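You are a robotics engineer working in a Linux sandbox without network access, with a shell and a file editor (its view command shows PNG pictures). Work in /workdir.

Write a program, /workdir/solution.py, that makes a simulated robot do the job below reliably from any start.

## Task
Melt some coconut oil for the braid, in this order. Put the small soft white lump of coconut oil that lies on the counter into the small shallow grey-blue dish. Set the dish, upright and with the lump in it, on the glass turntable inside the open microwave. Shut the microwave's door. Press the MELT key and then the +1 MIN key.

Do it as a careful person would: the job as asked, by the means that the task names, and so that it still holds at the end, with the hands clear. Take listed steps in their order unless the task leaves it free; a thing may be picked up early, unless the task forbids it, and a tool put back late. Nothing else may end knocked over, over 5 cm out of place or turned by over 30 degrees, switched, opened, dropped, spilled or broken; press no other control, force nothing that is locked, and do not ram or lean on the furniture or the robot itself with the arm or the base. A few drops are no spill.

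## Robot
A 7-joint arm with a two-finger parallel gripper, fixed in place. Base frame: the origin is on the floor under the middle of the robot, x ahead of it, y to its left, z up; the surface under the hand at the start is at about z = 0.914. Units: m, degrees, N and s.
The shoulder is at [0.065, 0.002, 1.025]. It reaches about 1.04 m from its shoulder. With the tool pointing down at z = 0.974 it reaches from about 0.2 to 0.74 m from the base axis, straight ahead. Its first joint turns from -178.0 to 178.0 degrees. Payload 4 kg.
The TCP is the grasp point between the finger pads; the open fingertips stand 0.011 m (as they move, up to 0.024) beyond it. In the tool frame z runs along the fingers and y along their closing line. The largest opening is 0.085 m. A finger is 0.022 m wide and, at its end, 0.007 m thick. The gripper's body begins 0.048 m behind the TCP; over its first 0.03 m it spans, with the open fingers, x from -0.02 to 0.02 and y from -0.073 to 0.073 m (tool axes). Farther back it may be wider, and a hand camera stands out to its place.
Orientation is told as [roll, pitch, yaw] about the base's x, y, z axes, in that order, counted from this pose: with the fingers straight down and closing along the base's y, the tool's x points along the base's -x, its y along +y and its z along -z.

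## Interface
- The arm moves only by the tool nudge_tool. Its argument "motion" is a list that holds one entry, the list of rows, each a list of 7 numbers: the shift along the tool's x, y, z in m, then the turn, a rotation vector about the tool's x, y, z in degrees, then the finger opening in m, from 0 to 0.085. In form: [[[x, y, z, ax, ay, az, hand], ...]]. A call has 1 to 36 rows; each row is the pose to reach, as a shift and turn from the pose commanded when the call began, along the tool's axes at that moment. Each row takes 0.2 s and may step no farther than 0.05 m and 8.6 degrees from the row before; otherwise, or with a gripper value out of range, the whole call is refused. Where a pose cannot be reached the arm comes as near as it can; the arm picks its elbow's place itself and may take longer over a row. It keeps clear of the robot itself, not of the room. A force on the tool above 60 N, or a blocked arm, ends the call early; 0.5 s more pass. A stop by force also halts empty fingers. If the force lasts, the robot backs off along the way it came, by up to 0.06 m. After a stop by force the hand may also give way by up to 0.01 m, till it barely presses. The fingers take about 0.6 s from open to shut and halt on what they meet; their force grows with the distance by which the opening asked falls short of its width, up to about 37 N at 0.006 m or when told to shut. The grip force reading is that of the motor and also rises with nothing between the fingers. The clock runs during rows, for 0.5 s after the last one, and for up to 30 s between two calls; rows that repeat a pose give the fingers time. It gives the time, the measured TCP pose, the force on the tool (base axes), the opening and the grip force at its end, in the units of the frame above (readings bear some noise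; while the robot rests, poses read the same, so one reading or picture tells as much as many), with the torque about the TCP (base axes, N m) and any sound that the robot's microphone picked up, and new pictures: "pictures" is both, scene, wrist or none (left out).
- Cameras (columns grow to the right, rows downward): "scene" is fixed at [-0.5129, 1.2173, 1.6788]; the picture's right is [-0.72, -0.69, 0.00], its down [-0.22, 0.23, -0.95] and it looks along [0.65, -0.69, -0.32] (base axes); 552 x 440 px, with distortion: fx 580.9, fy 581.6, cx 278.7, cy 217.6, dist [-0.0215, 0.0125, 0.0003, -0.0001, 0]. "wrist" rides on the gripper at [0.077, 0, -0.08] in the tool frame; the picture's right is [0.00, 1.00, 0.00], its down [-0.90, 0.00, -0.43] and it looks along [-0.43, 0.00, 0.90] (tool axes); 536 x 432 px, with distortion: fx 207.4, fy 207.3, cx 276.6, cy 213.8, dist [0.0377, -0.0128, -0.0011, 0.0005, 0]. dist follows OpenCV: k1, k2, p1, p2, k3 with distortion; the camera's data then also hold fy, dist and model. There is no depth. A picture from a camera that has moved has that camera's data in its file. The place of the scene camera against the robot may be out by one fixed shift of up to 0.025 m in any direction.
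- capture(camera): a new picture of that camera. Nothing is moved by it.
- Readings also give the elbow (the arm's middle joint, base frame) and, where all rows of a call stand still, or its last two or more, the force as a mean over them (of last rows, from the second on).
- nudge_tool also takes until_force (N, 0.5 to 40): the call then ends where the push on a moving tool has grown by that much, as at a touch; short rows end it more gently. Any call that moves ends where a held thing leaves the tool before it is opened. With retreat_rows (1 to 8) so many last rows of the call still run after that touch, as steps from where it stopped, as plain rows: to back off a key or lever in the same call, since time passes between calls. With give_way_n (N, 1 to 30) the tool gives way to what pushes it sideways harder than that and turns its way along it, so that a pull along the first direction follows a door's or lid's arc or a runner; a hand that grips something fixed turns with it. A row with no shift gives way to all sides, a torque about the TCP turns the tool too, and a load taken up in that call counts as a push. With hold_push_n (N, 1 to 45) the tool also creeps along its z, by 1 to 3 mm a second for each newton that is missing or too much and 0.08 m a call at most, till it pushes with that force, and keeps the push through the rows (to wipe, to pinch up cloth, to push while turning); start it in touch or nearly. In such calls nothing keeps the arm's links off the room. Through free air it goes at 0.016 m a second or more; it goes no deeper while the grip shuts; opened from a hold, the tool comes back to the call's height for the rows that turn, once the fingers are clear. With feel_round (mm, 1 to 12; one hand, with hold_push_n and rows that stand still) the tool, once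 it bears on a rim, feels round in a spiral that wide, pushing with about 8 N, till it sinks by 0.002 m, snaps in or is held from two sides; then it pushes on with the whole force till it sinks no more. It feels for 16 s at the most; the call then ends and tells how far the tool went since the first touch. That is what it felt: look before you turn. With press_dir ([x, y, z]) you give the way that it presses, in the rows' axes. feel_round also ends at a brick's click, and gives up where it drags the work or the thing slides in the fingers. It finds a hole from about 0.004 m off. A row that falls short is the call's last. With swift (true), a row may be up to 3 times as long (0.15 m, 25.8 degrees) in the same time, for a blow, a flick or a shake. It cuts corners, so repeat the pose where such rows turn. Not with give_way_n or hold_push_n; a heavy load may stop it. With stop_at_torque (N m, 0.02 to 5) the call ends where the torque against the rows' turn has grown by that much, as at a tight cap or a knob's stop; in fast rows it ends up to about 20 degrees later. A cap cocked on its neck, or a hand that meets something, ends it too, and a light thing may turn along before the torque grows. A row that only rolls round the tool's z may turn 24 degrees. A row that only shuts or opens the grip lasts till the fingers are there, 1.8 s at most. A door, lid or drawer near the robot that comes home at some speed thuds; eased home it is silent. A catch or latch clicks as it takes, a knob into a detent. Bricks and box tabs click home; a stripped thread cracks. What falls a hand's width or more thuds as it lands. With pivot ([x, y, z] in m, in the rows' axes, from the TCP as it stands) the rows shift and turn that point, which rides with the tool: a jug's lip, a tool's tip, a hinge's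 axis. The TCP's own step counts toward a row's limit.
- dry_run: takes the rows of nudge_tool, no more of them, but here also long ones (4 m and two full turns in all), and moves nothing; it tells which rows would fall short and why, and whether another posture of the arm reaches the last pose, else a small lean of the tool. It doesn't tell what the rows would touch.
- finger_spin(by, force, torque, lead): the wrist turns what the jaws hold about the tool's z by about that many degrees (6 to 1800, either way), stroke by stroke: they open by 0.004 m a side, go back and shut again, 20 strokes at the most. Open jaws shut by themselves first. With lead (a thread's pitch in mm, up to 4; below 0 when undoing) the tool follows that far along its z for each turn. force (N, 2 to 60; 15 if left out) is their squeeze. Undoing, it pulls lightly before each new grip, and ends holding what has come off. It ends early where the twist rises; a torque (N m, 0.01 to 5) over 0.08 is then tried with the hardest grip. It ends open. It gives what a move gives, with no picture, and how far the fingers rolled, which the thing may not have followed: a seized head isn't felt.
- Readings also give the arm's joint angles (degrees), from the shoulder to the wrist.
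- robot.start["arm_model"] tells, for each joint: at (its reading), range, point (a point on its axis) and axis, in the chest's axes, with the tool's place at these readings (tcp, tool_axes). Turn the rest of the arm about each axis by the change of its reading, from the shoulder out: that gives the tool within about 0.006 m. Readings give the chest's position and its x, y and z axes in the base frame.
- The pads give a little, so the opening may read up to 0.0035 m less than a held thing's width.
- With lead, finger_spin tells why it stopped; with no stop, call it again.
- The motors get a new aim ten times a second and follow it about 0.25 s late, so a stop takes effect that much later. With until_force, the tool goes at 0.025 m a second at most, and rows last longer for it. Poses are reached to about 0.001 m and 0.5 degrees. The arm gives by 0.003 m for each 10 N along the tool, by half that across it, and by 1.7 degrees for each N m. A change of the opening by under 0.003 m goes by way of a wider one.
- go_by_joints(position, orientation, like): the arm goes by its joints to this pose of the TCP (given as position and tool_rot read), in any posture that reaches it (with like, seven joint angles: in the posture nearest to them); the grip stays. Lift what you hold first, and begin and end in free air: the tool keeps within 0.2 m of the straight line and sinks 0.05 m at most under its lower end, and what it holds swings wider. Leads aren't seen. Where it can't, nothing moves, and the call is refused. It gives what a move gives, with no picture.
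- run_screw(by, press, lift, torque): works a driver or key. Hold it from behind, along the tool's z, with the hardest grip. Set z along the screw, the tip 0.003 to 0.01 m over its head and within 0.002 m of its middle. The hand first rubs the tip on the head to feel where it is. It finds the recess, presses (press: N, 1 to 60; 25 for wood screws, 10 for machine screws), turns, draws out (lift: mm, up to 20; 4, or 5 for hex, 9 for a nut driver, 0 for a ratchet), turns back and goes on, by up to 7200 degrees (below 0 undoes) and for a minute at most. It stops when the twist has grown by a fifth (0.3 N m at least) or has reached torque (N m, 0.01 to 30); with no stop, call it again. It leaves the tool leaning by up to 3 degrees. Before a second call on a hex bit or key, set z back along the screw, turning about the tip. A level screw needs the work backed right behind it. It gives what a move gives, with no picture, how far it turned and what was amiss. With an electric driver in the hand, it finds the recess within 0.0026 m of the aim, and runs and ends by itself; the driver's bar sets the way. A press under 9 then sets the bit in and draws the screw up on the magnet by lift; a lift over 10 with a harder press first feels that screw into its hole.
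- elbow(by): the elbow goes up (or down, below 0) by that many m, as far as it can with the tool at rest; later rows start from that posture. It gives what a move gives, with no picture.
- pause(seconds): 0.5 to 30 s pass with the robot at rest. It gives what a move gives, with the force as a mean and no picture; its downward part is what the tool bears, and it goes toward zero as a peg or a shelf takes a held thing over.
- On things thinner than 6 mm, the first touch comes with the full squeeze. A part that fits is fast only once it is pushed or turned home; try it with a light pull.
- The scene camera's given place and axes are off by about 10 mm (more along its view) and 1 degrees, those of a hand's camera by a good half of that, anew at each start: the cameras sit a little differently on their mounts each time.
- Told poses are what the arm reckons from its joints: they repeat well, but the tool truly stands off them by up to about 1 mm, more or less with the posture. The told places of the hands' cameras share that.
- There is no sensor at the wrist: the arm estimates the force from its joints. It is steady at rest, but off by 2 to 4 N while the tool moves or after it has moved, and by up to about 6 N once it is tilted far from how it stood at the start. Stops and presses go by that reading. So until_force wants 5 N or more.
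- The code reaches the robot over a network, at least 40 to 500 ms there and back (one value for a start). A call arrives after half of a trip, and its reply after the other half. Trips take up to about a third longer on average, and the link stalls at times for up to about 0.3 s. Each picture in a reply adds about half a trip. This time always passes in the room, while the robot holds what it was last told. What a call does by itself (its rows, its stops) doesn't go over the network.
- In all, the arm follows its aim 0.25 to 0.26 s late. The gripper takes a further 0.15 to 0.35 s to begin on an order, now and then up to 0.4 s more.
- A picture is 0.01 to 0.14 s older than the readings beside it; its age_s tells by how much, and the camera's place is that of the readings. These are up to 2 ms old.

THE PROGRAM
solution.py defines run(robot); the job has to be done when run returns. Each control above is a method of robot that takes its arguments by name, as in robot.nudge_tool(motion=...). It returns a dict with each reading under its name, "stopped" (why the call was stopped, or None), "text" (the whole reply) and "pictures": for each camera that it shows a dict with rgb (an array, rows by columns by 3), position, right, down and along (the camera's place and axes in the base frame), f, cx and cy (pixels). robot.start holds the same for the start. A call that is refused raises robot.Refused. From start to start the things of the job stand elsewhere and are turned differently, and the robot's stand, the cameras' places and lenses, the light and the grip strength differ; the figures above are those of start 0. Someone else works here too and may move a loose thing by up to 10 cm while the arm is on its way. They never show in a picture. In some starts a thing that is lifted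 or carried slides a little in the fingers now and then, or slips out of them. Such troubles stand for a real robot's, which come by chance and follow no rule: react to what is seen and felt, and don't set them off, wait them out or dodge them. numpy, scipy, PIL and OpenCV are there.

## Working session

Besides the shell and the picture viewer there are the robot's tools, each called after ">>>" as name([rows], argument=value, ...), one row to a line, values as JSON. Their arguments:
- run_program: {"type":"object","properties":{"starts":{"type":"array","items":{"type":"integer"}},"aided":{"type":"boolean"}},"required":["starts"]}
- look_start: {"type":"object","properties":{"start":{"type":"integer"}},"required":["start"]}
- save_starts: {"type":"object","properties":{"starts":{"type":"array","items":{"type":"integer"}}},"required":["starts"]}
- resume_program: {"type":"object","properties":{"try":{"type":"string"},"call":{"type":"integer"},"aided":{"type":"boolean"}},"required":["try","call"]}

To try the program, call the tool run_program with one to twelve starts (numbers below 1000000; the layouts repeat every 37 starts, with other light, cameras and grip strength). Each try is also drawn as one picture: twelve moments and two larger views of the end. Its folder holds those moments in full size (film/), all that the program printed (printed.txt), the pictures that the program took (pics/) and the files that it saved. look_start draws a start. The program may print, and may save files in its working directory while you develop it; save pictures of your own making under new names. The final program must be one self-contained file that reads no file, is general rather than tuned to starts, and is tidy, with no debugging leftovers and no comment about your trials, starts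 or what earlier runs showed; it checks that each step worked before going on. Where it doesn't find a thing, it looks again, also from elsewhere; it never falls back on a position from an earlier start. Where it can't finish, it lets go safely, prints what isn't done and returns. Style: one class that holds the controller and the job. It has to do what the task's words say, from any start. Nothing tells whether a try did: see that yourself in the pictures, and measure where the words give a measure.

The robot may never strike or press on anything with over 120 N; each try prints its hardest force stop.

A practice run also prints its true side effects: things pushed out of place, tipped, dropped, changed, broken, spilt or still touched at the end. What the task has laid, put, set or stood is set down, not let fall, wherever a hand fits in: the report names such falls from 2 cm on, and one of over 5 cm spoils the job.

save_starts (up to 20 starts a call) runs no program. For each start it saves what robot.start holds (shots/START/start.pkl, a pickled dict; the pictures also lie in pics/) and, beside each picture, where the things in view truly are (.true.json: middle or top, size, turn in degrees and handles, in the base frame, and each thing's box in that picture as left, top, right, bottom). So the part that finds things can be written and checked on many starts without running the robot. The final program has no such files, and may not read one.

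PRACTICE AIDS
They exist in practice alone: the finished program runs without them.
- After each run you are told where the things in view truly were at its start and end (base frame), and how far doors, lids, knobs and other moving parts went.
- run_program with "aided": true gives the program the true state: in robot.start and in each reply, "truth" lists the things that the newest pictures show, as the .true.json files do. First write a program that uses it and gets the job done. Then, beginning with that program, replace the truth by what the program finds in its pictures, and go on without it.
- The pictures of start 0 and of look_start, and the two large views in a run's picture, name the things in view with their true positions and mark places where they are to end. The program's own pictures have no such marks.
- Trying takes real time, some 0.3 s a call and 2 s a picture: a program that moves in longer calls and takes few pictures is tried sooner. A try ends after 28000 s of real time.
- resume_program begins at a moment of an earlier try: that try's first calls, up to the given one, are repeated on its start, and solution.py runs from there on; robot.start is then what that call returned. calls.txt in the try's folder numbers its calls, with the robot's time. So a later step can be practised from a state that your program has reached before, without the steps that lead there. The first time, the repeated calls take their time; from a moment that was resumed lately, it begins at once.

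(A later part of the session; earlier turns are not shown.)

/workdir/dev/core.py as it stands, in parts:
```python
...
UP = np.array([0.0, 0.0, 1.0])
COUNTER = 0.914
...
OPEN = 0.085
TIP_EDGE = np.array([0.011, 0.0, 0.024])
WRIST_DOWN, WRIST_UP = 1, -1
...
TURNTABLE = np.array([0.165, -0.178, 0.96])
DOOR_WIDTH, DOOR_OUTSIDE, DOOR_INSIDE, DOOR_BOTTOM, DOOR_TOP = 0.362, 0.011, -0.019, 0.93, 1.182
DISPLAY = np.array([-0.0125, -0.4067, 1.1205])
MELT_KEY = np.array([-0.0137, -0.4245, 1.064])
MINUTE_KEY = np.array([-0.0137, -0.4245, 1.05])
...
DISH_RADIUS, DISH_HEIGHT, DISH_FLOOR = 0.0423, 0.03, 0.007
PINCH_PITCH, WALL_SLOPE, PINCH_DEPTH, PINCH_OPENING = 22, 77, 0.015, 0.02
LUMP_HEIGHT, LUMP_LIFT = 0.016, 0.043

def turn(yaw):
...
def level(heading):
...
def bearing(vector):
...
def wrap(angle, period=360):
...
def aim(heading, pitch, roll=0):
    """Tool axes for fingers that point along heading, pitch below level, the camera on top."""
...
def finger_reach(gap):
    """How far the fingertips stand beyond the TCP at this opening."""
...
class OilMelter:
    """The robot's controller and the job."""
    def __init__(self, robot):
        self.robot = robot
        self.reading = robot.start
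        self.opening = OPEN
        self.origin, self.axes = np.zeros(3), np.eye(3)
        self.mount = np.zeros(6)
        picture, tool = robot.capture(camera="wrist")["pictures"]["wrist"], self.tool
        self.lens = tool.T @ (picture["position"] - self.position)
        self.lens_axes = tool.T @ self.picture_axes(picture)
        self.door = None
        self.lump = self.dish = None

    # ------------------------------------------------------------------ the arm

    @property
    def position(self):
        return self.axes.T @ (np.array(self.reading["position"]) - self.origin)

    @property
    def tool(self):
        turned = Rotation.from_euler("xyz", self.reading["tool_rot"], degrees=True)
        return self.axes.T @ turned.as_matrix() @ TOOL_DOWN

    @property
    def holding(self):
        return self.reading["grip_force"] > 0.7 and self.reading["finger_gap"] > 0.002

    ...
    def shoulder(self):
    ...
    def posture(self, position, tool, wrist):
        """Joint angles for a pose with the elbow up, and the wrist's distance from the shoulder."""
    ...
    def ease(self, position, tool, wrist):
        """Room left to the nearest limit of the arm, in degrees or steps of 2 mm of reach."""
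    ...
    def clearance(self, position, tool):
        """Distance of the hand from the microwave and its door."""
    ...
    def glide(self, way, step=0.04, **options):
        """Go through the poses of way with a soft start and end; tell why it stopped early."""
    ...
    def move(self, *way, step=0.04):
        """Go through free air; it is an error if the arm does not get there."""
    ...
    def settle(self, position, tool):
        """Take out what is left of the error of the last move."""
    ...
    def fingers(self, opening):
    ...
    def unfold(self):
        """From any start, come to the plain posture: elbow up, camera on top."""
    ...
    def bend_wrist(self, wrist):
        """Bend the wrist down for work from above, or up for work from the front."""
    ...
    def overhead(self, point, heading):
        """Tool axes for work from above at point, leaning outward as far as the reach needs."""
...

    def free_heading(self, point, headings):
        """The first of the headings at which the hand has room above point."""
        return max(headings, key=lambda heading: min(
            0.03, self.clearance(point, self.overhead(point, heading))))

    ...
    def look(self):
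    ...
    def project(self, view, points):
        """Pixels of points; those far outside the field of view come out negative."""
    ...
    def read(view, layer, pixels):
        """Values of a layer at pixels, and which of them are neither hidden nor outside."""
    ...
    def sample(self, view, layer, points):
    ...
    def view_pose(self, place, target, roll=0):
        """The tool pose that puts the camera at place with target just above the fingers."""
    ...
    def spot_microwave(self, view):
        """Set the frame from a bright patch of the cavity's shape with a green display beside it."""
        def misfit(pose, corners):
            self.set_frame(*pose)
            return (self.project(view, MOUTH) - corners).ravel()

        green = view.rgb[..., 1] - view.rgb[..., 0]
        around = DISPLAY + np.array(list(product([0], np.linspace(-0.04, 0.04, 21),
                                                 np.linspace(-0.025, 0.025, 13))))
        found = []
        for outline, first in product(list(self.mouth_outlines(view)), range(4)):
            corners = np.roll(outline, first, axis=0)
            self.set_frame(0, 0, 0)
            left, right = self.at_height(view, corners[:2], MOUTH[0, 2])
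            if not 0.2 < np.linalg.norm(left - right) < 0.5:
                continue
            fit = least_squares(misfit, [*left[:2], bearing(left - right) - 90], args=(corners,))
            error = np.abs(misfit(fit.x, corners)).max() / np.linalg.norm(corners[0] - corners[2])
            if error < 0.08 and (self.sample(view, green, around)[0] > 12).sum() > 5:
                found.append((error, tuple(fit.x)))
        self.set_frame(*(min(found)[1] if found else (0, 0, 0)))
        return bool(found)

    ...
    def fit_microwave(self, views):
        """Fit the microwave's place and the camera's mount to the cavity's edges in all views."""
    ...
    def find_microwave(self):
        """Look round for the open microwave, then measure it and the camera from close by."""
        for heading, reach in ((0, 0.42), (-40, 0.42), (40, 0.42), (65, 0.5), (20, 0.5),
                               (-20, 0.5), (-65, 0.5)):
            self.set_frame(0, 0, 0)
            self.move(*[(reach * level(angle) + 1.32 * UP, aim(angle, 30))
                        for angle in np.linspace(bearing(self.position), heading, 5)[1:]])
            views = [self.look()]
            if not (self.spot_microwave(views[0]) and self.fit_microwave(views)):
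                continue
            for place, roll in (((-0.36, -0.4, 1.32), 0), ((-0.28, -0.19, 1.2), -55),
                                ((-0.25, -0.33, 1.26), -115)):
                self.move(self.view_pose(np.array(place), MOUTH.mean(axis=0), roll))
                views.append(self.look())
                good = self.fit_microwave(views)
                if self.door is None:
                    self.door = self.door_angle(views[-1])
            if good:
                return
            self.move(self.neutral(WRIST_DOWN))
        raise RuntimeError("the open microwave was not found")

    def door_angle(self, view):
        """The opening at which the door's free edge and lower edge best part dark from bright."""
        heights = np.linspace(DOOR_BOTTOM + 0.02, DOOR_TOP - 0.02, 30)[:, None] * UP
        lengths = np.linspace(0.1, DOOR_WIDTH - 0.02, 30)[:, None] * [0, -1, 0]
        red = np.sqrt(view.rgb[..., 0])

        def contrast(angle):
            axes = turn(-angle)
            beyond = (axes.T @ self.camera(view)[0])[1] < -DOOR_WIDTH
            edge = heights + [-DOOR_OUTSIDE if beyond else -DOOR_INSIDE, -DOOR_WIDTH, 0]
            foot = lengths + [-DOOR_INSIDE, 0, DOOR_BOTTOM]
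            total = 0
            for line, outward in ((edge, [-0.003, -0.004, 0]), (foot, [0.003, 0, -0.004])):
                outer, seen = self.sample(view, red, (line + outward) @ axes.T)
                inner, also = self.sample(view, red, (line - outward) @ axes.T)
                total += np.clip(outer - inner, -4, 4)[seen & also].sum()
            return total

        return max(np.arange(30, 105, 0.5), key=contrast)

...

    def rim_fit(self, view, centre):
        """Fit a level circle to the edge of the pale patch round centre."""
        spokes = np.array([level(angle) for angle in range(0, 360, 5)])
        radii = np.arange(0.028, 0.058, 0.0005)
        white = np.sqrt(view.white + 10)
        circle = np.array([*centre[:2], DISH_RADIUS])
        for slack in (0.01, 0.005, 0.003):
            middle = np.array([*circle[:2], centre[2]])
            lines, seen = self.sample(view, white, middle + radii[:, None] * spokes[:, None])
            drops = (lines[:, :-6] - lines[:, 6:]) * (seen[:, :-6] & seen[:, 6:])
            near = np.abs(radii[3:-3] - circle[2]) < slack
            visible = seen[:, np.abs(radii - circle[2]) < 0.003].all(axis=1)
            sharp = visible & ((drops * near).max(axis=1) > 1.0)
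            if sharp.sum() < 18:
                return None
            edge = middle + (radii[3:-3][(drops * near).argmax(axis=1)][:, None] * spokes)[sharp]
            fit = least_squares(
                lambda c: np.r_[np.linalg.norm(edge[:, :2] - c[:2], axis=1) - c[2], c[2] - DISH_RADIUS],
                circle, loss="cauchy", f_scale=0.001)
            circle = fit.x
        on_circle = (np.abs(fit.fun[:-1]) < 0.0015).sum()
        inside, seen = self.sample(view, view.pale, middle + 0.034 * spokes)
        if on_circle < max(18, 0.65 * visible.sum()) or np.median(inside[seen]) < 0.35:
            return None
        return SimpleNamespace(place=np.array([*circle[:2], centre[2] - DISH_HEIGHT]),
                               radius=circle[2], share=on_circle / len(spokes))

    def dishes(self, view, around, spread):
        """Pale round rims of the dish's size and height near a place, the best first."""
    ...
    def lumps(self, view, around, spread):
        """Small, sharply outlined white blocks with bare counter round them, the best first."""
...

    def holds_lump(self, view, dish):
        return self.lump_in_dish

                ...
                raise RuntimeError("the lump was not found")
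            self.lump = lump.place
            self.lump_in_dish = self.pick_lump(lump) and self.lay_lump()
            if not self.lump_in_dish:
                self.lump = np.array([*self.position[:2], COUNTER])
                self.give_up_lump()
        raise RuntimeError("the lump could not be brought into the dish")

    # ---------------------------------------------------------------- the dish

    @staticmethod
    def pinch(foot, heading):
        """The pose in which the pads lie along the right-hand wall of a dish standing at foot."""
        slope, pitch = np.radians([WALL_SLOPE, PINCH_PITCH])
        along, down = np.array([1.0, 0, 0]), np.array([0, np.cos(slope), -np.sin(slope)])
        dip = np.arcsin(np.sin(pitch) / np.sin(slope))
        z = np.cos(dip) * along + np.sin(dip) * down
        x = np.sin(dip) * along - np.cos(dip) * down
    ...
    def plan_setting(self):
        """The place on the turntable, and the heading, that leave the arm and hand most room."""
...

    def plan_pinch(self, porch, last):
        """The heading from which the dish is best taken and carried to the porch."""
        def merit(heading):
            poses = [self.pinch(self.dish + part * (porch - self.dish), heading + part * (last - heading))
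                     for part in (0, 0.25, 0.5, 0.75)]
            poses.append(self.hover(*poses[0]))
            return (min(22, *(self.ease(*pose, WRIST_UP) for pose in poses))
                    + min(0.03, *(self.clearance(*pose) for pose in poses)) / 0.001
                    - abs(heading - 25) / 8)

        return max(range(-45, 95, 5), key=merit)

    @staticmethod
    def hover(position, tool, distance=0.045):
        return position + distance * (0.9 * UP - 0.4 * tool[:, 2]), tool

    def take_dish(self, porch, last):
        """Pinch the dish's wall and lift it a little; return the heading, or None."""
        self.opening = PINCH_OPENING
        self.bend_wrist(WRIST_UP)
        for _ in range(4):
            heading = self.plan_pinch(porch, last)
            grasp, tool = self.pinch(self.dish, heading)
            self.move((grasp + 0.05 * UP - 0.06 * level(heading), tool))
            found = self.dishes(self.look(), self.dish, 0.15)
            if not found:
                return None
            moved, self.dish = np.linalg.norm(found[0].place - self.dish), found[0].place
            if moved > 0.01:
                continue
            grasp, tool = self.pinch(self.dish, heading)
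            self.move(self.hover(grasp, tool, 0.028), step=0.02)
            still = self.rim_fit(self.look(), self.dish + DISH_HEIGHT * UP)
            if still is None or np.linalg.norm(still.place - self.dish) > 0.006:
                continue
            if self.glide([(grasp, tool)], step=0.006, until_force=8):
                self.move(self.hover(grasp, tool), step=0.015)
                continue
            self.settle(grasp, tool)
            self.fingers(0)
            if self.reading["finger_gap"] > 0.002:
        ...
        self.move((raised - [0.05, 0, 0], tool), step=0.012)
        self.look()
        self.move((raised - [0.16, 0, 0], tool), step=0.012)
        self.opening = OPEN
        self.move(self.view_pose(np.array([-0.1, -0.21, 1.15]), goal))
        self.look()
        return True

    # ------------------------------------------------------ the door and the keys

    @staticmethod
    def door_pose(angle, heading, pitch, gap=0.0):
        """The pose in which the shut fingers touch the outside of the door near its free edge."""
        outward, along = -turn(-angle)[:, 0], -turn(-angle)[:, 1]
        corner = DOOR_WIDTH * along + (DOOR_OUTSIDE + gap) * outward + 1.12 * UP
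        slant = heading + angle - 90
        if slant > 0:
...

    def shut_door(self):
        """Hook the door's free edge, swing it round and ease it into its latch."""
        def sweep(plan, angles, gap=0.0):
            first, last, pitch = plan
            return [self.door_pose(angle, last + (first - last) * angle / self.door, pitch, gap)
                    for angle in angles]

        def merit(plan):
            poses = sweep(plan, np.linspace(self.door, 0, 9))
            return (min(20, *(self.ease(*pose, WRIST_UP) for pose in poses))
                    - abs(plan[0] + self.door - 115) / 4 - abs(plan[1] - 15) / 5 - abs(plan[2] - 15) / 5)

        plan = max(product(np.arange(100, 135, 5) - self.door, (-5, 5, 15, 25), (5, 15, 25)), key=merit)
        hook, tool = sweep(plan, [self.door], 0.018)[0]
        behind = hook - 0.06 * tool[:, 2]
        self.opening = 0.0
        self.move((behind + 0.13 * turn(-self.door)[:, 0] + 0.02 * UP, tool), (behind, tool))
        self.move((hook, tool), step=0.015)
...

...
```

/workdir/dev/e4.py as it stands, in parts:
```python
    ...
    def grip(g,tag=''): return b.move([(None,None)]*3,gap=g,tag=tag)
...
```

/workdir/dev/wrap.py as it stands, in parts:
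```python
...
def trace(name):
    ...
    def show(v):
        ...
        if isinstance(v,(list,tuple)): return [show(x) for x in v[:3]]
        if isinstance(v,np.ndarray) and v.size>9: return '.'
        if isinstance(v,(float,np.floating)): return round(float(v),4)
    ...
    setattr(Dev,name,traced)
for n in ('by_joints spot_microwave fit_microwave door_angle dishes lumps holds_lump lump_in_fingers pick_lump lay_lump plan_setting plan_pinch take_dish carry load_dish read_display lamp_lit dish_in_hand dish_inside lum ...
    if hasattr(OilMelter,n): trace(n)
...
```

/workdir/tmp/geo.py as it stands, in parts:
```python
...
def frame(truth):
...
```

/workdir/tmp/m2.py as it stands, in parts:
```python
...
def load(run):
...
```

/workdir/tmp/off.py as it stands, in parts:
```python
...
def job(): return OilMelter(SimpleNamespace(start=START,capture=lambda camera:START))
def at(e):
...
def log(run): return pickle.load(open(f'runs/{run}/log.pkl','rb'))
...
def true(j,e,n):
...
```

```bash
cd /workdir && cat > tmp/edit1.py <<'EOF'
import re
s=open('dev/core.py').read()
def between(a,b,new):
    global s
    i=s.index(a); j=s.index(b,i) if b else len(s)
    s=s[:i]+new+s[j:]
def rep(a,b):
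    global s
    assert s.count(a)==1,(s.count(a),a)
    s=s.replace(a,b)

rep("DOOR_WIDTH, DOOR_OUTSIDE, DOOR_INSIDE, DOOR_BOTTOM, DOOR_TOP = 0.362, 0.011, -0.019, 0.93, 1.182",
    "DOOR_WIDTH, DOOR_OUTSIDE, DOOR_INSIDE, DOOR_BOTTOM, DOOR_TOP = 0.362, 0.01, -0.016, 0.937, 1.18")
rep("LUMP_HEIGHT, LUMP_LIFT = 0.016, 0.043",
    "LUMP_HEIGHT, LUMP_VOLUME, LUMP_GRIP, LUMP_LIFT = 0.016, 1.49e-5, 0.009, 0.043")
between("    @property\n    def holding","    @property\n    def shoulder",'''    @property
    def clicked(self):
        return "click" in str(self.reading.get("heard"))

''')
rep("        self.lump = self.dish = None\n",'''        self.lump = self.dish = None
        self.bare_marks = None
        self.crowded = []
        self.rest_height = None
''')
between("    def free_heading","    # ------",'''    def roomiest(self, poses):
        """The first of the poses that leaves the hand room, or else the one that leaves most."""
        return max(poses, key=lambda pose: min(0.03, self.clearance(*pose)))

    def let_go(self, rest_height=None):
        """Lower what the fingers hold till it stands, then open them just enough to free it."""
        if self.rest_height is not None and self.reading["finger_gap"] > 0.001:
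            rest = np.array([*self.position[:2], rest_height or self.rest_height])
            self.glide([(rest, self.tool)], step=0.004, until_force=5)
        self.rest_height = None
        self.fingers(max(PINCH_OPENING, self.opening + 0.008))

''')
rep('''                good = self.fit_microwave(views)
                if self.door is None:
                    self.door = self.door_angle(views[-1])
            if good:
                return
''','''                good = self.fit_microwave(views)
            if good:
                self.door = self.door_angle(views)
                return
''')
between("    def door_angle","    # ------",'''    def door_angle(self, views):
        """The opening at which the door's upper and lower edge best part dark from bright."""
        lengths = np.linspace(0.06, DOOR_WIDTH - 0.02, 40)[:, None] * [0, -1, 0]
        edges = lengths + np.array([[[-DOOR_INSIDE, 0, DOOR_BOTTOM]], [[-DOOR_OUTSIDE, 0, DOOR_TOP]]])
        outward = 0.003 * np.array([[[1, 0, -1]], [[-1, 0, 1]]])
        reds = [np.log(view.rgb[..., 0] + 15) for view in views]

        def contrast(angle):
            total = 0
            for view, red in zip(views, reds):
                outer, seen = self.sample(view, red, (edges + outward) @ turn(angle))
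                inner, also = self.sample(view, red, (edges - outward) @ turn(angle))
                total += np.clip(outer - inner, -0.8, 0.8)[seen & also].sum()
            return total

        return max(np.arange(30, 105, 0.5), key=contrast)

''')
rep("def rim_fit(self, view, centre):\n        \"\"\"Fit a level circle to the edge of the pale patch round centre.\"\"\"",
    "def rim_fit(self, view, centre, fewest=18):\n        \"\"\"Fit a level circle to the edge of the pale patch round centre.\"\"\"")
rep("if sharp.sum() < 18:","if sharp.sum() < fewest:")
rep("max(18, 0.65 * visible.sum())","max(fewest, 0.65 * visible.sum())")
rep('''        found = []
        for threshold in (0.22, 0.35, 0.5):
            mask = (view.pale > threshold).astype(np.uint8) * view.free
''','''        rim = (DISH_RADIUS + 0.002) * np.array([level(angle) for angle in range(0, 360, 10)])
        dish = self.project(view, self.dish + np.r_[rim + DISH_HEIGHT * UP, rim / 2])
        if (dish != -100).all():
            cv2.fillConvexPoly(view.free, cv2.convexHull(dish.astype(np.int32)), 0)
        found = []
        for threshold in (0.22, 0.35, 0.5):
            mask = (view.pale > threshold).astype(np.uint8) * view.free
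''')
between("    def holds_lump","    # ---------------------------------------------------------------- the dish\n",'''    def marks(self, view):
        """Places from the dish's middle at which sharp outlines break its smooth inside."""
        steps = np.arange(-0.04, 0.0401, 0.001)
        offsets = np.stack(np.meshgrid(steps, steps, [0]), axis=-1)[:, :, 0]
        green = self.sample(view, view.rgb[..., 1], self.dish + DISH_HEIGHT * UP + offsets)[0]
        shade = np.log(cv2.medianBlur(green, 5) + 20)
        detail = cv2.GaussianBlur(shade, (0, 0), 1) - cv2.GaussianBlur(shade, (0, 0), 2.5)
        return offsets[(np.abs(detail) > 0.06) & (np.linalg.norm(offsets, axis=-1) < 0.033)]

    def close_pose(self, place):
        """A pose that puts the camera straight above a place on the counter."""
        outward, lens = bearing(place - self.shoulder), place + 0.2 * UP
        tools = [self.overhead(lens - 0.08 * UP - self.lens[0] * level(outward + swing),
                               outward + swing) for swing in (0, -25, 25, -50, 50)]
        return self.roomiest([(lens - tool @ self.lens, tool) for tool in tools])

    def search(self, finder, hint):
        """Look for a thing at hint, then all over the counter; return it as seen from close by."""
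        def confirm(place):
            for _ in range(3):
                pose = self.close_pose(place)
                if ((turn(self.door) @ place)[0] < 0 or place[0] > 0 or self.clearance(*pose) < 0.008
                        or self.posture(*pose, WRIST_DOWN)[1] > 0.73):
                    return None
                self.move(pose)
                view = self.look()
                found = finder(view, place, 0.13)
                if not found:
                    return None
                moved, place = np.linalg.norm(found[0].place - place), found[0].place
                if moved < 0.025:
                    found[0].view = view
                    return found[0]
            return None

        self.bend_wrist(WRIST_DOWN)
        self.opening = OPEN
        thing = None if hint is None else confirm(hint)
        for x, y, ahead in ((-0.4, -0.47, 0.14), (-0.58, -0.45, 0.14), (-0.25, -0.45, 0.14),
                            (-0.35, -0.52, 0.02), (-0.5, -0.38, 0.2)):
            target = np.array([x, y + ahead, COUNTER])
            pose = self.view_pose(np.array([x, y, 1.32]), target)
            if thing or self.ease(*pose, WRIST_DOWN) < 0:
                continue
            self.move((self.position + max(0, 1.12 - self.position[2]) * UP, self.tool), pose)
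            tried = []
            for candidate in finder(self.look(), target, 0.42):
                if not thing and all(np.linalg.norm(candidate.place - old) > 0.03 for old in tried):
                    tried.append(candidate.place)
                    thing = confirm(candidate.place)
        return thing

    # ---------------------------------------------------------------- the lump

    def pale_at_pads(self):
        """For the left and the right pad, which share of the space before it is white."""
        view, gap = self.look(), self.reading["finger_gap"]
        points = np.array([[(x, side * (gap / 2 - y), finger_reach(gap) - 0.004)
                            for x, y in product((-0.013, -0.011, -0.009), (0.004, 0.006, 0.008))]
                           for side in (-1, 1)])
        return (self.sample(view, view.pale, self.position + points @ self.tool.T)[0] > 0.3).mean(axis=1)

    def lump_poses(self, place, headings):
        """Poses in which the fingers hold the top of the lump while its foot is at place."""
        tools = [self.overhead(place + 0.06 * UP, heading) for heading in headings]
        return [(place + self.overhang * UP - finger_reach(self.opening) * tool[:, 2], tool)
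                for tool in tools]

    def pick_lump(self, lump):
        """Take the lump by its top with a light squeeze and lift it higher than the dish's rim."""
        def room(grip):
            finger = (grip[1] / 2 + 0.015) * level(grip[0] + 90)
            return min(0.014, *(np.linalg.norm(lump.place + side * finger - self.dish) - DISH_RADIUS
                                for side in (-1, 1)))

        heading, width = max((lump.heading, lump.width), (lump.heading + 90, lump.length), key=room)
        outward = bearing(lump.place - self.shoulder)
        ahead = outward + wrap(heading - outward, 180)
        self.overhang = np.clip(LUMP_VOLUME / (lump.width * lump.length) - LUMP_GRIP, 0.007, 0.024)
        self.opening = width
        grasp, tool = self.roomiest(
            self.lump_poses(lump.place, [ahead, outward + wrap(ahead + 180 - outward)]))
        self.opening = width + 0.02
        self.move((grasp + 0.035 * UP, tool))
        if not self.lumps(self.look(), lump.place, 0.006):
            return False
        if self.glide([(grasp, tool)], step=0.008, until_force=6):
            return False
        self.settle(grasp, tool)
        for squeeze in (0.0022, 0.004, 0.0058):
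            self.fingers(width - squeeze)
            if self.reading["grip_force"] > 0.6:
                self.rest_height = grasp[2]
                slipped = self.glide([(grasp + LUMP_LIFT * UP, tool)], step=0.012)
                return not slipped and self.pale_at_pads().min() > 0.5
            self.fingers(width + 0.008)
        return False

    def dish_below(self):
        """Carry the lump low to above the dish, wherever that is now; return the pose to lay it."""
        for _ in range(4):
            position, tool = self.roomiest(self.lump_poses(self.dish, (100, 75, 125, 50, 25)))
            if self.glide([(position + LUMP_LIFT * UP, tool)], step=0.025):
                return None
            found = self.dishes(self.look(), self.dish, 0.12)
            if found and np.linalg.norm(found[0].place - self.dish) < 0.005 and found[0].share > 0.3:
                return position + found[0].place - self.dish, tool
            outward = bearing(self.dish - self.shoulder)
            for side in (0, 0.08, -0.08):
                if not found:
                    spot = self.dish - 0.13 * level(outward) + side * level(outward + 90)
                    if self.glide([(spot + 0.07 * UP, aim(outward, 50))], step=0.025):
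                        return None
                    found = self.dishes(self.look(), self.dish, 0.2)
            if not found:
                break
            self.dish = found[0].place
        position, tool = self.roomiest(self.lump_poses(self.lump, (100, 55, 145)))
        self.glide([(position + LUMP_LIFT * UP, tool)], step=0.025)
        return None

    def lay_lump(self):
        """Lay the lump on the dish's floor, a little away from the wall that will be pinched."""
        for _ in range(3):
            pose = self.dish_below()
            if pose is None:
                return False
            spot, tool = pose[0] + [0, 0.005, DISH_FLOOR + 0.001], pose[1]
            above = spot + (LUMP_LIFT - DISH_FLOOR) * UP
            stopped = self.glide([(above, tool), (spot, tool)], step=0.008, until_force=6)
            if not stopped or self.position[2] < spot[2] + 0.012:
                self.release_lump()
                return True
            self.glide([(above, tool)], step=0.012)
        return False

    def release_lump(self):
        """Leave the lump in the dish; if it clings to a pad, wipe it off on the rim."""
        self.rest_height = None
        self.fingers(self.opening + 0.008)
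        self.opening += 0.007
        start, tool = self.position, self.tool
        self.move((start + 0.004 * UP, tool))
        for _ in range(3):
            self.move((start + 0.028 * UP, tool), (start + 0.042 * UP - 0.017 * tool[:, 0], tool),
                      step=0.012)
            pale = self.pale_at_pads()
            if pale.max() < 0.7:
                return
            sideways = tool[:, 1] * (1 if pale[1] > pale[0] else -1)
            pad = sideways * self.opening / 2 + finger_reach(self.opening) * tool[:, 2]
            rim = self.dish + (DISH_HEIGHT + 0.002 + 0.011 * abs(tool[2, 0])) * UP
            self.move(*[(rim + part * level(bearing(sideways)) - pad, tool)
                        for part in (self.opening / 2, DISH_RADIUS)], step=0.005)

    def fill_dish(self):
        """Bring the lump into the dish; return once it is seen there."""
        for _ in range(9):
            dish = self.search(self.dishes, self.dish)
            if dish is None:
                raise RuntimeError("the dish was not found upright on the counter")
            self.dish = dish.place
            marks = self.marks(dish.view)
            if self.bare_marks is None:
                self.bare_marks = len(marks)
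            if len(marks) > self.bare_marks + 130:
                middle = marks.mean(axis=0)
                self.crowded = [bearing(middle)] if np.linalg.norm(middle) > 0.012 else []
                return
            lump = self.search(self.lumps, self.lump)
            if lump is None:
                raise RuntimeError("the lump was not found")
            self.lump = lump.place
            if not (self.pick_lump(lump) and self.lay_lump()):
                self.lump = np.array([*self.position[:2], COUNTER])
                self.let_go()
                self.move((self.position + 0.05 * UP, self.tool), step=0.015)
        raise RuntimeError("the lump could not be brought into the dish")

''')
between("    def plan_pinch","    # ------------------------------------------------------ the door",'''    def plan_pinch(self, porch, last):
        """The heading from which the dish is best taken and carried to the porch."""
        def merit(heading):
            poses = [self.pinch(self.dish + part * (porch - self.dish), heading + part * (last - heading))
                     for part in (0, 0.25, 0.5, 0.75)]
            poses.append(self.hover(*poses[0]))
            return (min(22, *(self.ease(*pose, WRIST_UP) for pose in poses))
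                    + min(0.03, *(self.clearance(*pose) for pose in poses)) / 0.001
                    - sum(max(0, 50 - abs(wrap(heading - 90 - side))) for side in self.crowded) / 3
                    - abs(heading - 25) / 8)

        return max(range(-45, 95, 5), key=merit)

    @staticmethod
    def hover(position, tool, distance=0.045):
        return position + distance * (0.9 * UP - 0.4 * tool[:, 2]), tool

    def pinch_wall(self, grasp, tool):
        """Come down astride the dish's wall and shut the fingers; tell whether they hold it."""
        if not self.glide([(grasp, tool)], step=0.006, until_force=8):
            self.settle(grasp, tool)
            self.fingers(0)
            if 0.004 < self.reading["finger_gap"] < 0.011:
                self.rest_height = grasp[2]
                return True
            self.fingers(PINCH_OPENING)
        self.move(self.hover(grasp, tool, 0.028), step=0.012)
        return False

    def take_dish(self, porch, last):
        """Pinch the dish's wall where it stands now; return the heading, or None."""
        self.opening = PINCH_OPENING
        self.bend_wrist(WRIST_UP)
        for _ in range(4):
            heading = self.plan_pinch(porch, last)
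            grasp, tool = self.pinch(self.dish, heading)
            self.move((grasp + 0.05 * UP - 0.06 * level(heading), tool))
            found = self.dishes(self.look(), self.dish, 0.15)
            if not found:
                return None
            moved, self.dish = np.linalg.norm(found[0].place - self.dish), found[0].place
            if moved > 0.01:
                continue
            grasp, tool = self.pinch(self.dish, heading)
            self.move(self.hover(grasp, tool, 0.028), step=0.02)
            still = self.rim_fit(self.look(), self.dish + DISH_HEIGHT * UP, fewest=10)
            if still is None or np.linalg.norm(still.place - self.dish) > 0.007:
                continue
            if self.pinch_wall(grasp, tool):
                return heading
            self.crowded.append(heading - 90)
        return None

    def carry(self, *way):
        """Carry the dish through places of its foot; tell whether it kept its seat in the fingers."""
        gap = self.reading["finger_gap"]
        stopped = self.glide([self.pinch(foot, heading) for foot, heading in way], step=0.02)
        return not stopped and abs(self.reading["finger_gap"] - gap) < 0.0012

    def dish_inside(self):
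        """Back out of the cavity; return where the dish stands upright in it, or None."""
        tool = self.tool
        raised = self.position + 0.021 * UP - 0.02 * tool[:, 2] * [1, 1, 0]
        self.move((raised, tool), (raised - [0.05, 0, 0], tool), step=0.012)
        self.move((np.array([min(-0.05, self.position[0]), *raised[1:]]), tool), step=0.02)
        lens = np.array([-0.1, -0.21, 1.15])
        self.move(self.view_pose(lens, TURNTABLE))
        view = self.look()
        feet = np.array(list(product(np.arange(0.03, 0.27, 0.002), np.arange(-0.3, -0.05, 0.002),
                                     [TURNTABLE[2]])))
        front = np.array([level(bearing(lens - TURNTABLE) + angle) for angle in range(-70, 71, 10)])
        red = np.log(view.rgb[..., 0] + 20)
        inside, wall, below = (self.sample(view, red, feet[:, None] + radius * front + height * UP)[0]
                               for radius, height in ((0.036, 0.03), (0.039, 0.022), (0.04, 0)))
        darker = np.clip(np.minimum(inside, below) - wall, -1, 1).mean(axis=1)
        return feet[darker.argmax()] if darker.max() > 0.25 else None

    def load_dish(self):
        """Take the dish to the turntable; tell whether it is then seen standing on it."""
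        goal, last = self.plan_setting()
        porch = np.array([-0.07, goal[1], COUNTER])
        heading = self.take_dish(porch, last)
        if heading is None:
            return False
        low, high = 0.015 * UP, goal + 0.012 * UP
        clear = np.array([min(self.dish[0], porch[0]), *self.dish[1:]])
        if not (self.carry((self.dish + low, heading))
                and self.carry((clear + low, heading), (porch + low, last))):
            self.dish = (self.position - self.pinch(np.zeros(3), bearing(self.tool[:, 2]))[0]) \\
                * [1, 1, 0] + COUNTER * UP
            self.let_go()
            self.move(self.hover(self.position, self.tool), step=0.01)
            return False
        self.dish = porch
        self.carry((np.array([-0.055, goal[1], high[2] - 0.008]), last),
                   (np.array([-0.025, *high[1:]]), last), (high, last))
        for _ in range(3):
            self.let_go(self.pinch(goal - 0.002 * UP, last)[0][2])
            foot = self.dish_inside()
            if foot is None or np.linalg.norm(foot - TURNTABLE) < 0.068:
                return foot is not None
            grasp, tool = self.pinch(foot, last)
            above = self.hover(grasp, tool, 0.028)[0]
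            self.move((np.array([-0.05, *above[1:]]), tool), (above, tool), step=0.02)
            if self.pinch_wall(grasp, tool):
                self.carry((foot + 0.012 * UP, last), (high, last))
        raise RuntimeError("the dish is in the microwave but not well on the turntable")

''')
between("    def shut_door",None,'''    def lamp_lit(self):
        """Whether the cavity's warm light shows through the door's window."""
        view = self.look()
        window = list(product([-DOOR_OUTSIDE], np.linspace(-0.24, -0.1, 15), np.linspace(1.02, 1.1, 9)))
        return np.median(self.sample(view, view.rgb[..., 0] - view.rgb[..., 2], window)[0]) > 30

    def shut_door(self):
        """Hook the door's free edge, swing it round and ease it into its latch."""
        def sweep(plan, angles, gap=0.0):
            first, last, pitch = plan
            return [self.door_pose(angle, last + (first - last) * angle / self.door, pitch, gap)
                    for angle in angles]

        def merit(plan):
            poses = sweep(plan, np.linspace(self.door, 0, 9))
            return (min(20, *(self.ease(*pose, WRIST_UP) for pose in poses))
                    - abs(plan[0] + self.door - 115) / 4 - abs(plan[1] - 15) / 5 - abs(plan[2] - 15) / 5)

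        plan = max(product(np.arange(100, 135, 5) - self.door, (-5, 5, 15, 25), (5, 15, 25)), key=merit)
        hook, tool = sweep(plan, [self.door], 0.024)[0]
        behind = hook - 0.06 * tool[:, 2]
        self.opening = 0.0
        self.move((behind + 0.13 * turn(-self.door)[:, 0] + 0.02 * UP, tool), (behind, tool))
        self.move((hook, tool), step=0.015)
        self.move(*sweep(plan, np.linspace(self.door, 8, 37)), step=0.018)
        for force in (15, 25, 35):
            self.glide(sweep(plan, [5, 2.5, 0]) + sweep(plan, [0], -0.0004 * force - 0.004),
                       step=0.003, until_force=force)
            clicked = self.clicked
            self.move(*sweep(plan, [0], 0.07), step=0.02)
            if clicked or not self.lamp_lit():
                return
        raise RuntimeError("the door did not latch")

    def read_display(self):
        """Face the panel and return a mask of the display's lit digits."""
        self.move((DISPLAY + [-0.07, -0.005, -0.065], aim(0, 10)))
        view = self.look()
        points = DISPLAY + np.stack(np.meshgrid(
            [0], np.arange(-0.032, 0.032, 0.00025), np.arange(-0.017, 0.017, 0.00025)), axis=-1)[:, 0]
        red, green = (self.sample(view, view.rgb[..., colour], points)[0] for colour in (0, 1))
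        lit = (green > (np.percentile(green, 97) + np.median(green)) / 2) & (green > red)
        if lit.mean() < 0.03:
            raise RuntimeError("the display was not found")
        return lit

    def press(self, key):
        """Press a key once, with the fingertips' upper edge, till it clicks or the display answers."""
        before, tool = self.read_display(), aim(0, 30)
        touch = key - tool @ TIP_EDGE
        ready = touch - [0.01, 0, 0]
        for force in (7, 10, 13):
            self.move((ready - [0.01, 0, 0], tool), (ready, tool), step=0.02)
            self.settle(ready, tool)
            self.glide([(touch + [0.008, 0, 0], tool)], step=0.002, until_force=force)
            clicked = self.clicked
            self.move((ready - [0.01, 0, 0], tool), step=0.015)
            changed = (before != self.read_display()).astype(np.uint8)
            if clicked or cv2.erode(changed, np.ones((5, 5), np.uint8)).sum() > 30:
                return
        raise RuntimeError("the key did not answer")

    # ----------------------------------------------------------------- the job

    def prepare(self):
        self.unfold()
        self.find_microwave()
        self.fill_dish()

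    def set_dish_in(self):
        """Load the dish; after a slip or a miss, see to the lump again and start afresh."""
        for _ in range(7):
            if self.load_dish():
                return
            self.fill_dish()
        raise RuntimeError("the dish could not be brought into the microwave")

    def run(self):
        """Do the steps in their order; where one fails, let go and tell what is left."""
        steps = [("put the lump into the dish", self.prepare),
                 ("set the dish with the lump on the turntable", self.set_dish_in),
                 ("shut the door", self.shut_door),
                 ("press MELT", lambda: self.press(MELT_KEY)),
                 ("press +1 MIN", lambda: self.press(MINUTE_KEY))]
        try:
            while steps:
                steps[0][1]()
                steps.pop(0)
        except (RuntimeError, self.robot.Refused) as trouble:
            print(f"Stopped: {trouble}. Not done: {'; '.join(name for name, _ in steps)}.")
            if self.rest_height is not None:
                self.let_go()
        self.glide([(self.position + 0.025 * UP - 0.07 * self.tool[:, 2], self.tool)], step=0.02)


def run(robot):
    OilMelter(robot).run()
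''')
rep("        self.rest_height = None\n\n    # ----","        self.overhang = self.rest_height = None\n\n    # ----")
open('dev/core.py','w').write(s)
w=open('dev/wrap.py').read()
w=w.replace("holds_lump lump_in_fingers","pale_at_pads pinch_wall").replace("dish_in_hand dish_inside lump_marks","dish_inside marks")
w=w.replace("        if isinstance(v,np.ndarray) and v.size>9: return '.'","        if isinstance(v,np.ndarray) and v.ndim==2 and v.shape[1]==3 and len(v)!=3: return (len(v),v.mean(0) if len(v) else 0)\n        if isinstance(v,np.ndarray) and v.size>9: return '.'")
open('dev/wrap.py','w').write(w)
EOF
python3 tmp/edit1.py && python3 -m pyflakes dev/core.py 2>&1 | head; cat tmp/t2.py | head -30; cat > tmp/e7.py <<'EOF'
from off import *
import glob
for r,idx in (('009_start0',(9,)),('009_start10',(10,)),('017_start27',(0,3,7)),('018_start27',(0,5))):
    L=log(r)
    for i in idx:
        j,v=at(L[i]); j.look=lambda:v; print(r,i,j.pale_at_pads(),j.position)
for r in [r[5:] for r in sorted(glob.glob('runs/009*')+glob.glob('runs/013*')) if r!='runs/009_start2']:
    L=log(r); fin=L[-1]; V=[]
    for i in [i for i,e in enumerate(L) if e['who'].endswith('find_microwave')][-4:]:
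        e=dict(L[i]); e.update(origin=fin['origin'],axes=fin['axes'],mount=fin['mount']); j,v=at(e); V.append(v)
    print(r,j.door_angle(V),end='; ')
EOF
python3 tmp/e7.py
```

```text
python3.13: No module named pyflakes
from off import *
from geo import frame
j=job(); j.door=80; seen={}
for i in range(37):
    T=json.load(open(f'shots/{i}/pics/000_scene.true.json'))['things']+json.load(open(f'shots/{i}/pics/000_wrist.true.json'))['things']
    j.origin,j.axes=frame(T); key=tuple(np.round(j.shoulder[:2],2)); seen.setdefault(key,[j.origin,j.axes,[]])[2].append(i)
for h in (0,10,20,25,30,35):
    print(h,[[round(1000*j.clearance(*j.pinch(np.array([x,y,.972]),h))) for x in np.arange(.105,.166,.01)] for y in (-.178,-.198)])
for key,(o,a,ids) in seen.items():
    j.origin,j.axes=o,a
    print(key,round(bearing(a[:,0])),ids)
    for h in (10,25): print('    ',h,[[round(j.ease(*j.pinch(np.array([x,y,.972]),h),-1)) for x in np.arange(.105,.166,.01)] for y in (-.178,-.198)])
009_start0 9 [1. 1.] [-0.5637 -0.3293  0.9801]
009_start10 10 [1. 1.] [-0.5631 -0.3295  0.98  ]
017_start27 0 [1.     0.7778] [-0.3467 -0.3245  1.0054]
017_start27 3 [1. 1.] [-0.3469 -0.3248  0.9712]
017_start27 7 [1. 1.] [-0.3469 -0.3245  0.9723]
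018_start27 0 [1.     0.7778] [-0.3467 -0.3245  1.0054]
018_start27 5 [0. 0.] [-0.3582 -0.2816  0.989 ]
009_start0 80.0; 009_start10 80.5; 013_start11 80.0; 013_start12 80.0; 013_start13 80.0; 013_start2 80.5; 013_start27 80.5; 013_start3 80.5; 013_start35 80.5; 013_start7 80.0; 
```

```bash
cd /workdir && python3 - <<'EOF'
s=open('dev/core.py').read()
a='''            self.move((start + 0.028 * UP, tool), (start + 0.042 * UP - 0.017 * tool[:, 0], tool),
                      step=0.012)
'''
b='''            self.move((start + 0.028 * UP, tool), (start + 0.042 * UP + back, tool), step=0.012)
'''
assert a in s
s=s.replace(a,b).replace('''        start, tool = self.position, self.tool
        self.move((start + 0.004 * UP, tool))
''','''        start, tool = self.position, self.tool
        back = -0.025 * level(bearing(tool[:, 0]))
        self.move((start + 0.004 * UP, tool))
''')
open('dev/core.py','w').write(s)
EOF
cat > tmp/t3.py <<'EOF'
from off import *
from geo import frame
j=job(); j.door=80; seen={}
for i in range(37):
    T=json.load(open(f'shots/{i}/pics/000_scene.true.json'))['things']+json.load(open(f'shots/{i}/pics/000_wrist.true.json'))['things']
    j.origin,j.axes=frame(T); key=tuple(np.round(j.shoulder[:2],2)); d=[t for t in T if t['name']=='melting dish'][0]
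    e=seen.setdefault(key,[j.origin,j.axes,[],[]]); e[2].append(i); e[3].append((j.axes.T@(np.array(d['centre'])-j.origin))*[1,1,0]+COUNTER*UP)
lean=lambda t: round(np.degrees(np.arccos(-t[2,2])))
for key,(o,a,ids,ds) in seen.items():
    j.origin,j.axes=o,a; j.overhang=.007; j.opening=.026
    ev=[round(j.ease(*j.view_pose(np.array([x,y,1.32]),np.array([x,y+ah,COUNTER])),1)) for x,y,ah in ((-0.4, -0.47, 0.14), (-0.58, -0.45, 0.14), (-0.25, -0.45, 0.14),(-0.35, -0.52, 0.02), (-0.5, -0.38, 0.2))]
    L=np.array([-.56,-.327,COUNTER]); ring=[L+.1*level(q) for q in range(0,360,30)]
    print([float(k) for k in key],ids,'views',ev,'lump lean',lean(j.lump_poses(L,[0])[0][1]),max(lean(j.lump_poses(p,[0])[0][1]) for p in ring),'ease',round(min(j.ease(*j.lump_poses(p,[bearing(p-j.shoulder)])[0],1) for p in ring)),
      'dish lean',[lean(j.lump_poses(d,[100])[0][1]) for d in ds],max(lean(j.lump_poses(d+.1*level(q),[100])[0][1]) for d in ds for q in range(0,360,30)),
      'lay ease',round(min(j.ease(*j.roomiest(j.lump_poses(d,(100,75,125,50,25))),1) for d in ds)),'close',round(min(j.ease(*j.close_pose(d),1) for d in ds)),round(1000*min(j.clearance(*j.close_pose(d)) for d in ds)))
EOF
python3 tmp/t3.py
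```

```text
[-0.62, -0.73] [0, 1, 6, 12, 17, 18, 19, 20, 24, 25, 26, 31, 36] views [33, 39, 31, 19, 40] lump lean 0 0 ease 27 dish lean [0, 0, 0, 0, 0, 0, 0, 0, 0, 0, 0, 0, 0] 0 lay ease 38 close 37 218
[-0.6, -0.88] [2, 8] views [48, 49, 40, 26, 53] lump lean 0 5 ease 24 dish lean [5, 0] 25 lay ease 27 close 27 147
[-0.52, -0.73] [3, 5, 9, 16, 32] views [35, 40, 34, 19, 37] lump lean 0 0 ease 26 dish lean [0, 0, 0, 0, 0] 15 lay ease 24 close 26 112
[-0.51, -0.77] [4, 23, 34] views [41, 42, 38, 22, 39] lump lean 0 0 ease 32 dish lean [0, 0, 0] 0 lay ease 28 close 29 242
[-0.46, -0.72] [7] views [35, 35, 33, 16, 36] lump lean 0 0 ease 26 dish lean [0] 10 lay ease 42 close 36 108
[-0.41, -0.67] [10] views [20, 25, 25, 4, 35] lump lean 0 0 ease 21 dish lean [0] 0 lay ease 28 close 29 255
[-0.42, -0.73] [11, 15] views [38, 37, 37, 19, 39] lump lean 0 0 ease 30 dish lean [0, 0] 0 lay ease 34 close 33 204
[-0.66, -0.72] [13, 14] views [30, 38, 28, 18, 42] lump lean 0 0 ease 26 dish lean [0, 0] 10 lay ease 40 close 35 151
[-0.61, -0.77] [21, 29] views [37, 41, 34, 21, 42] lump lean 0 0 ease 32 dish lean [0, 0] 0 lay ease 48 close 41 186
[-0.47, -0.78] [22] views [42, 45, 41, 23, 41] lump lean 0 0 ease 36 dish lean [0] 0 lay ease 54 close 44 216
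[-0.66, -0.82] [27] views [40, 45, 33, 22, 50] lump lean 0 0 ease 40 dish lean [0] 10 lay ease 43 close 37 225
[-0.52, -0.83] [28] views [47, 46, 43, 26, 46] lump lean 0 0 ease 39 dish lean [0] 0 lay ease 47 close 40 198
[-0.47, -0.88] [30] views [49, 53, 48, 30, 52] lump lean 0 5 ease 22 dish lean [0] 0 lay ease 51 close 42 278
[-0.51, -0.72] [33] views [31, 39, 32, 17, 36] lump lean 0 0 ease 24 dish lean [0] 0 lay ease 51 close 42 155
[-0.72, -0.73] [35] views [31, 38, 25, 17, 48] lump lean 0 0 ease 31 dish lean [0] 0 lay ease 49 close 41 206
```

```bash
cd /workdir && cat dev/core.py dev/wrap.py > solution.py && python3 -c "import solution"
```

```text
(no output)
```

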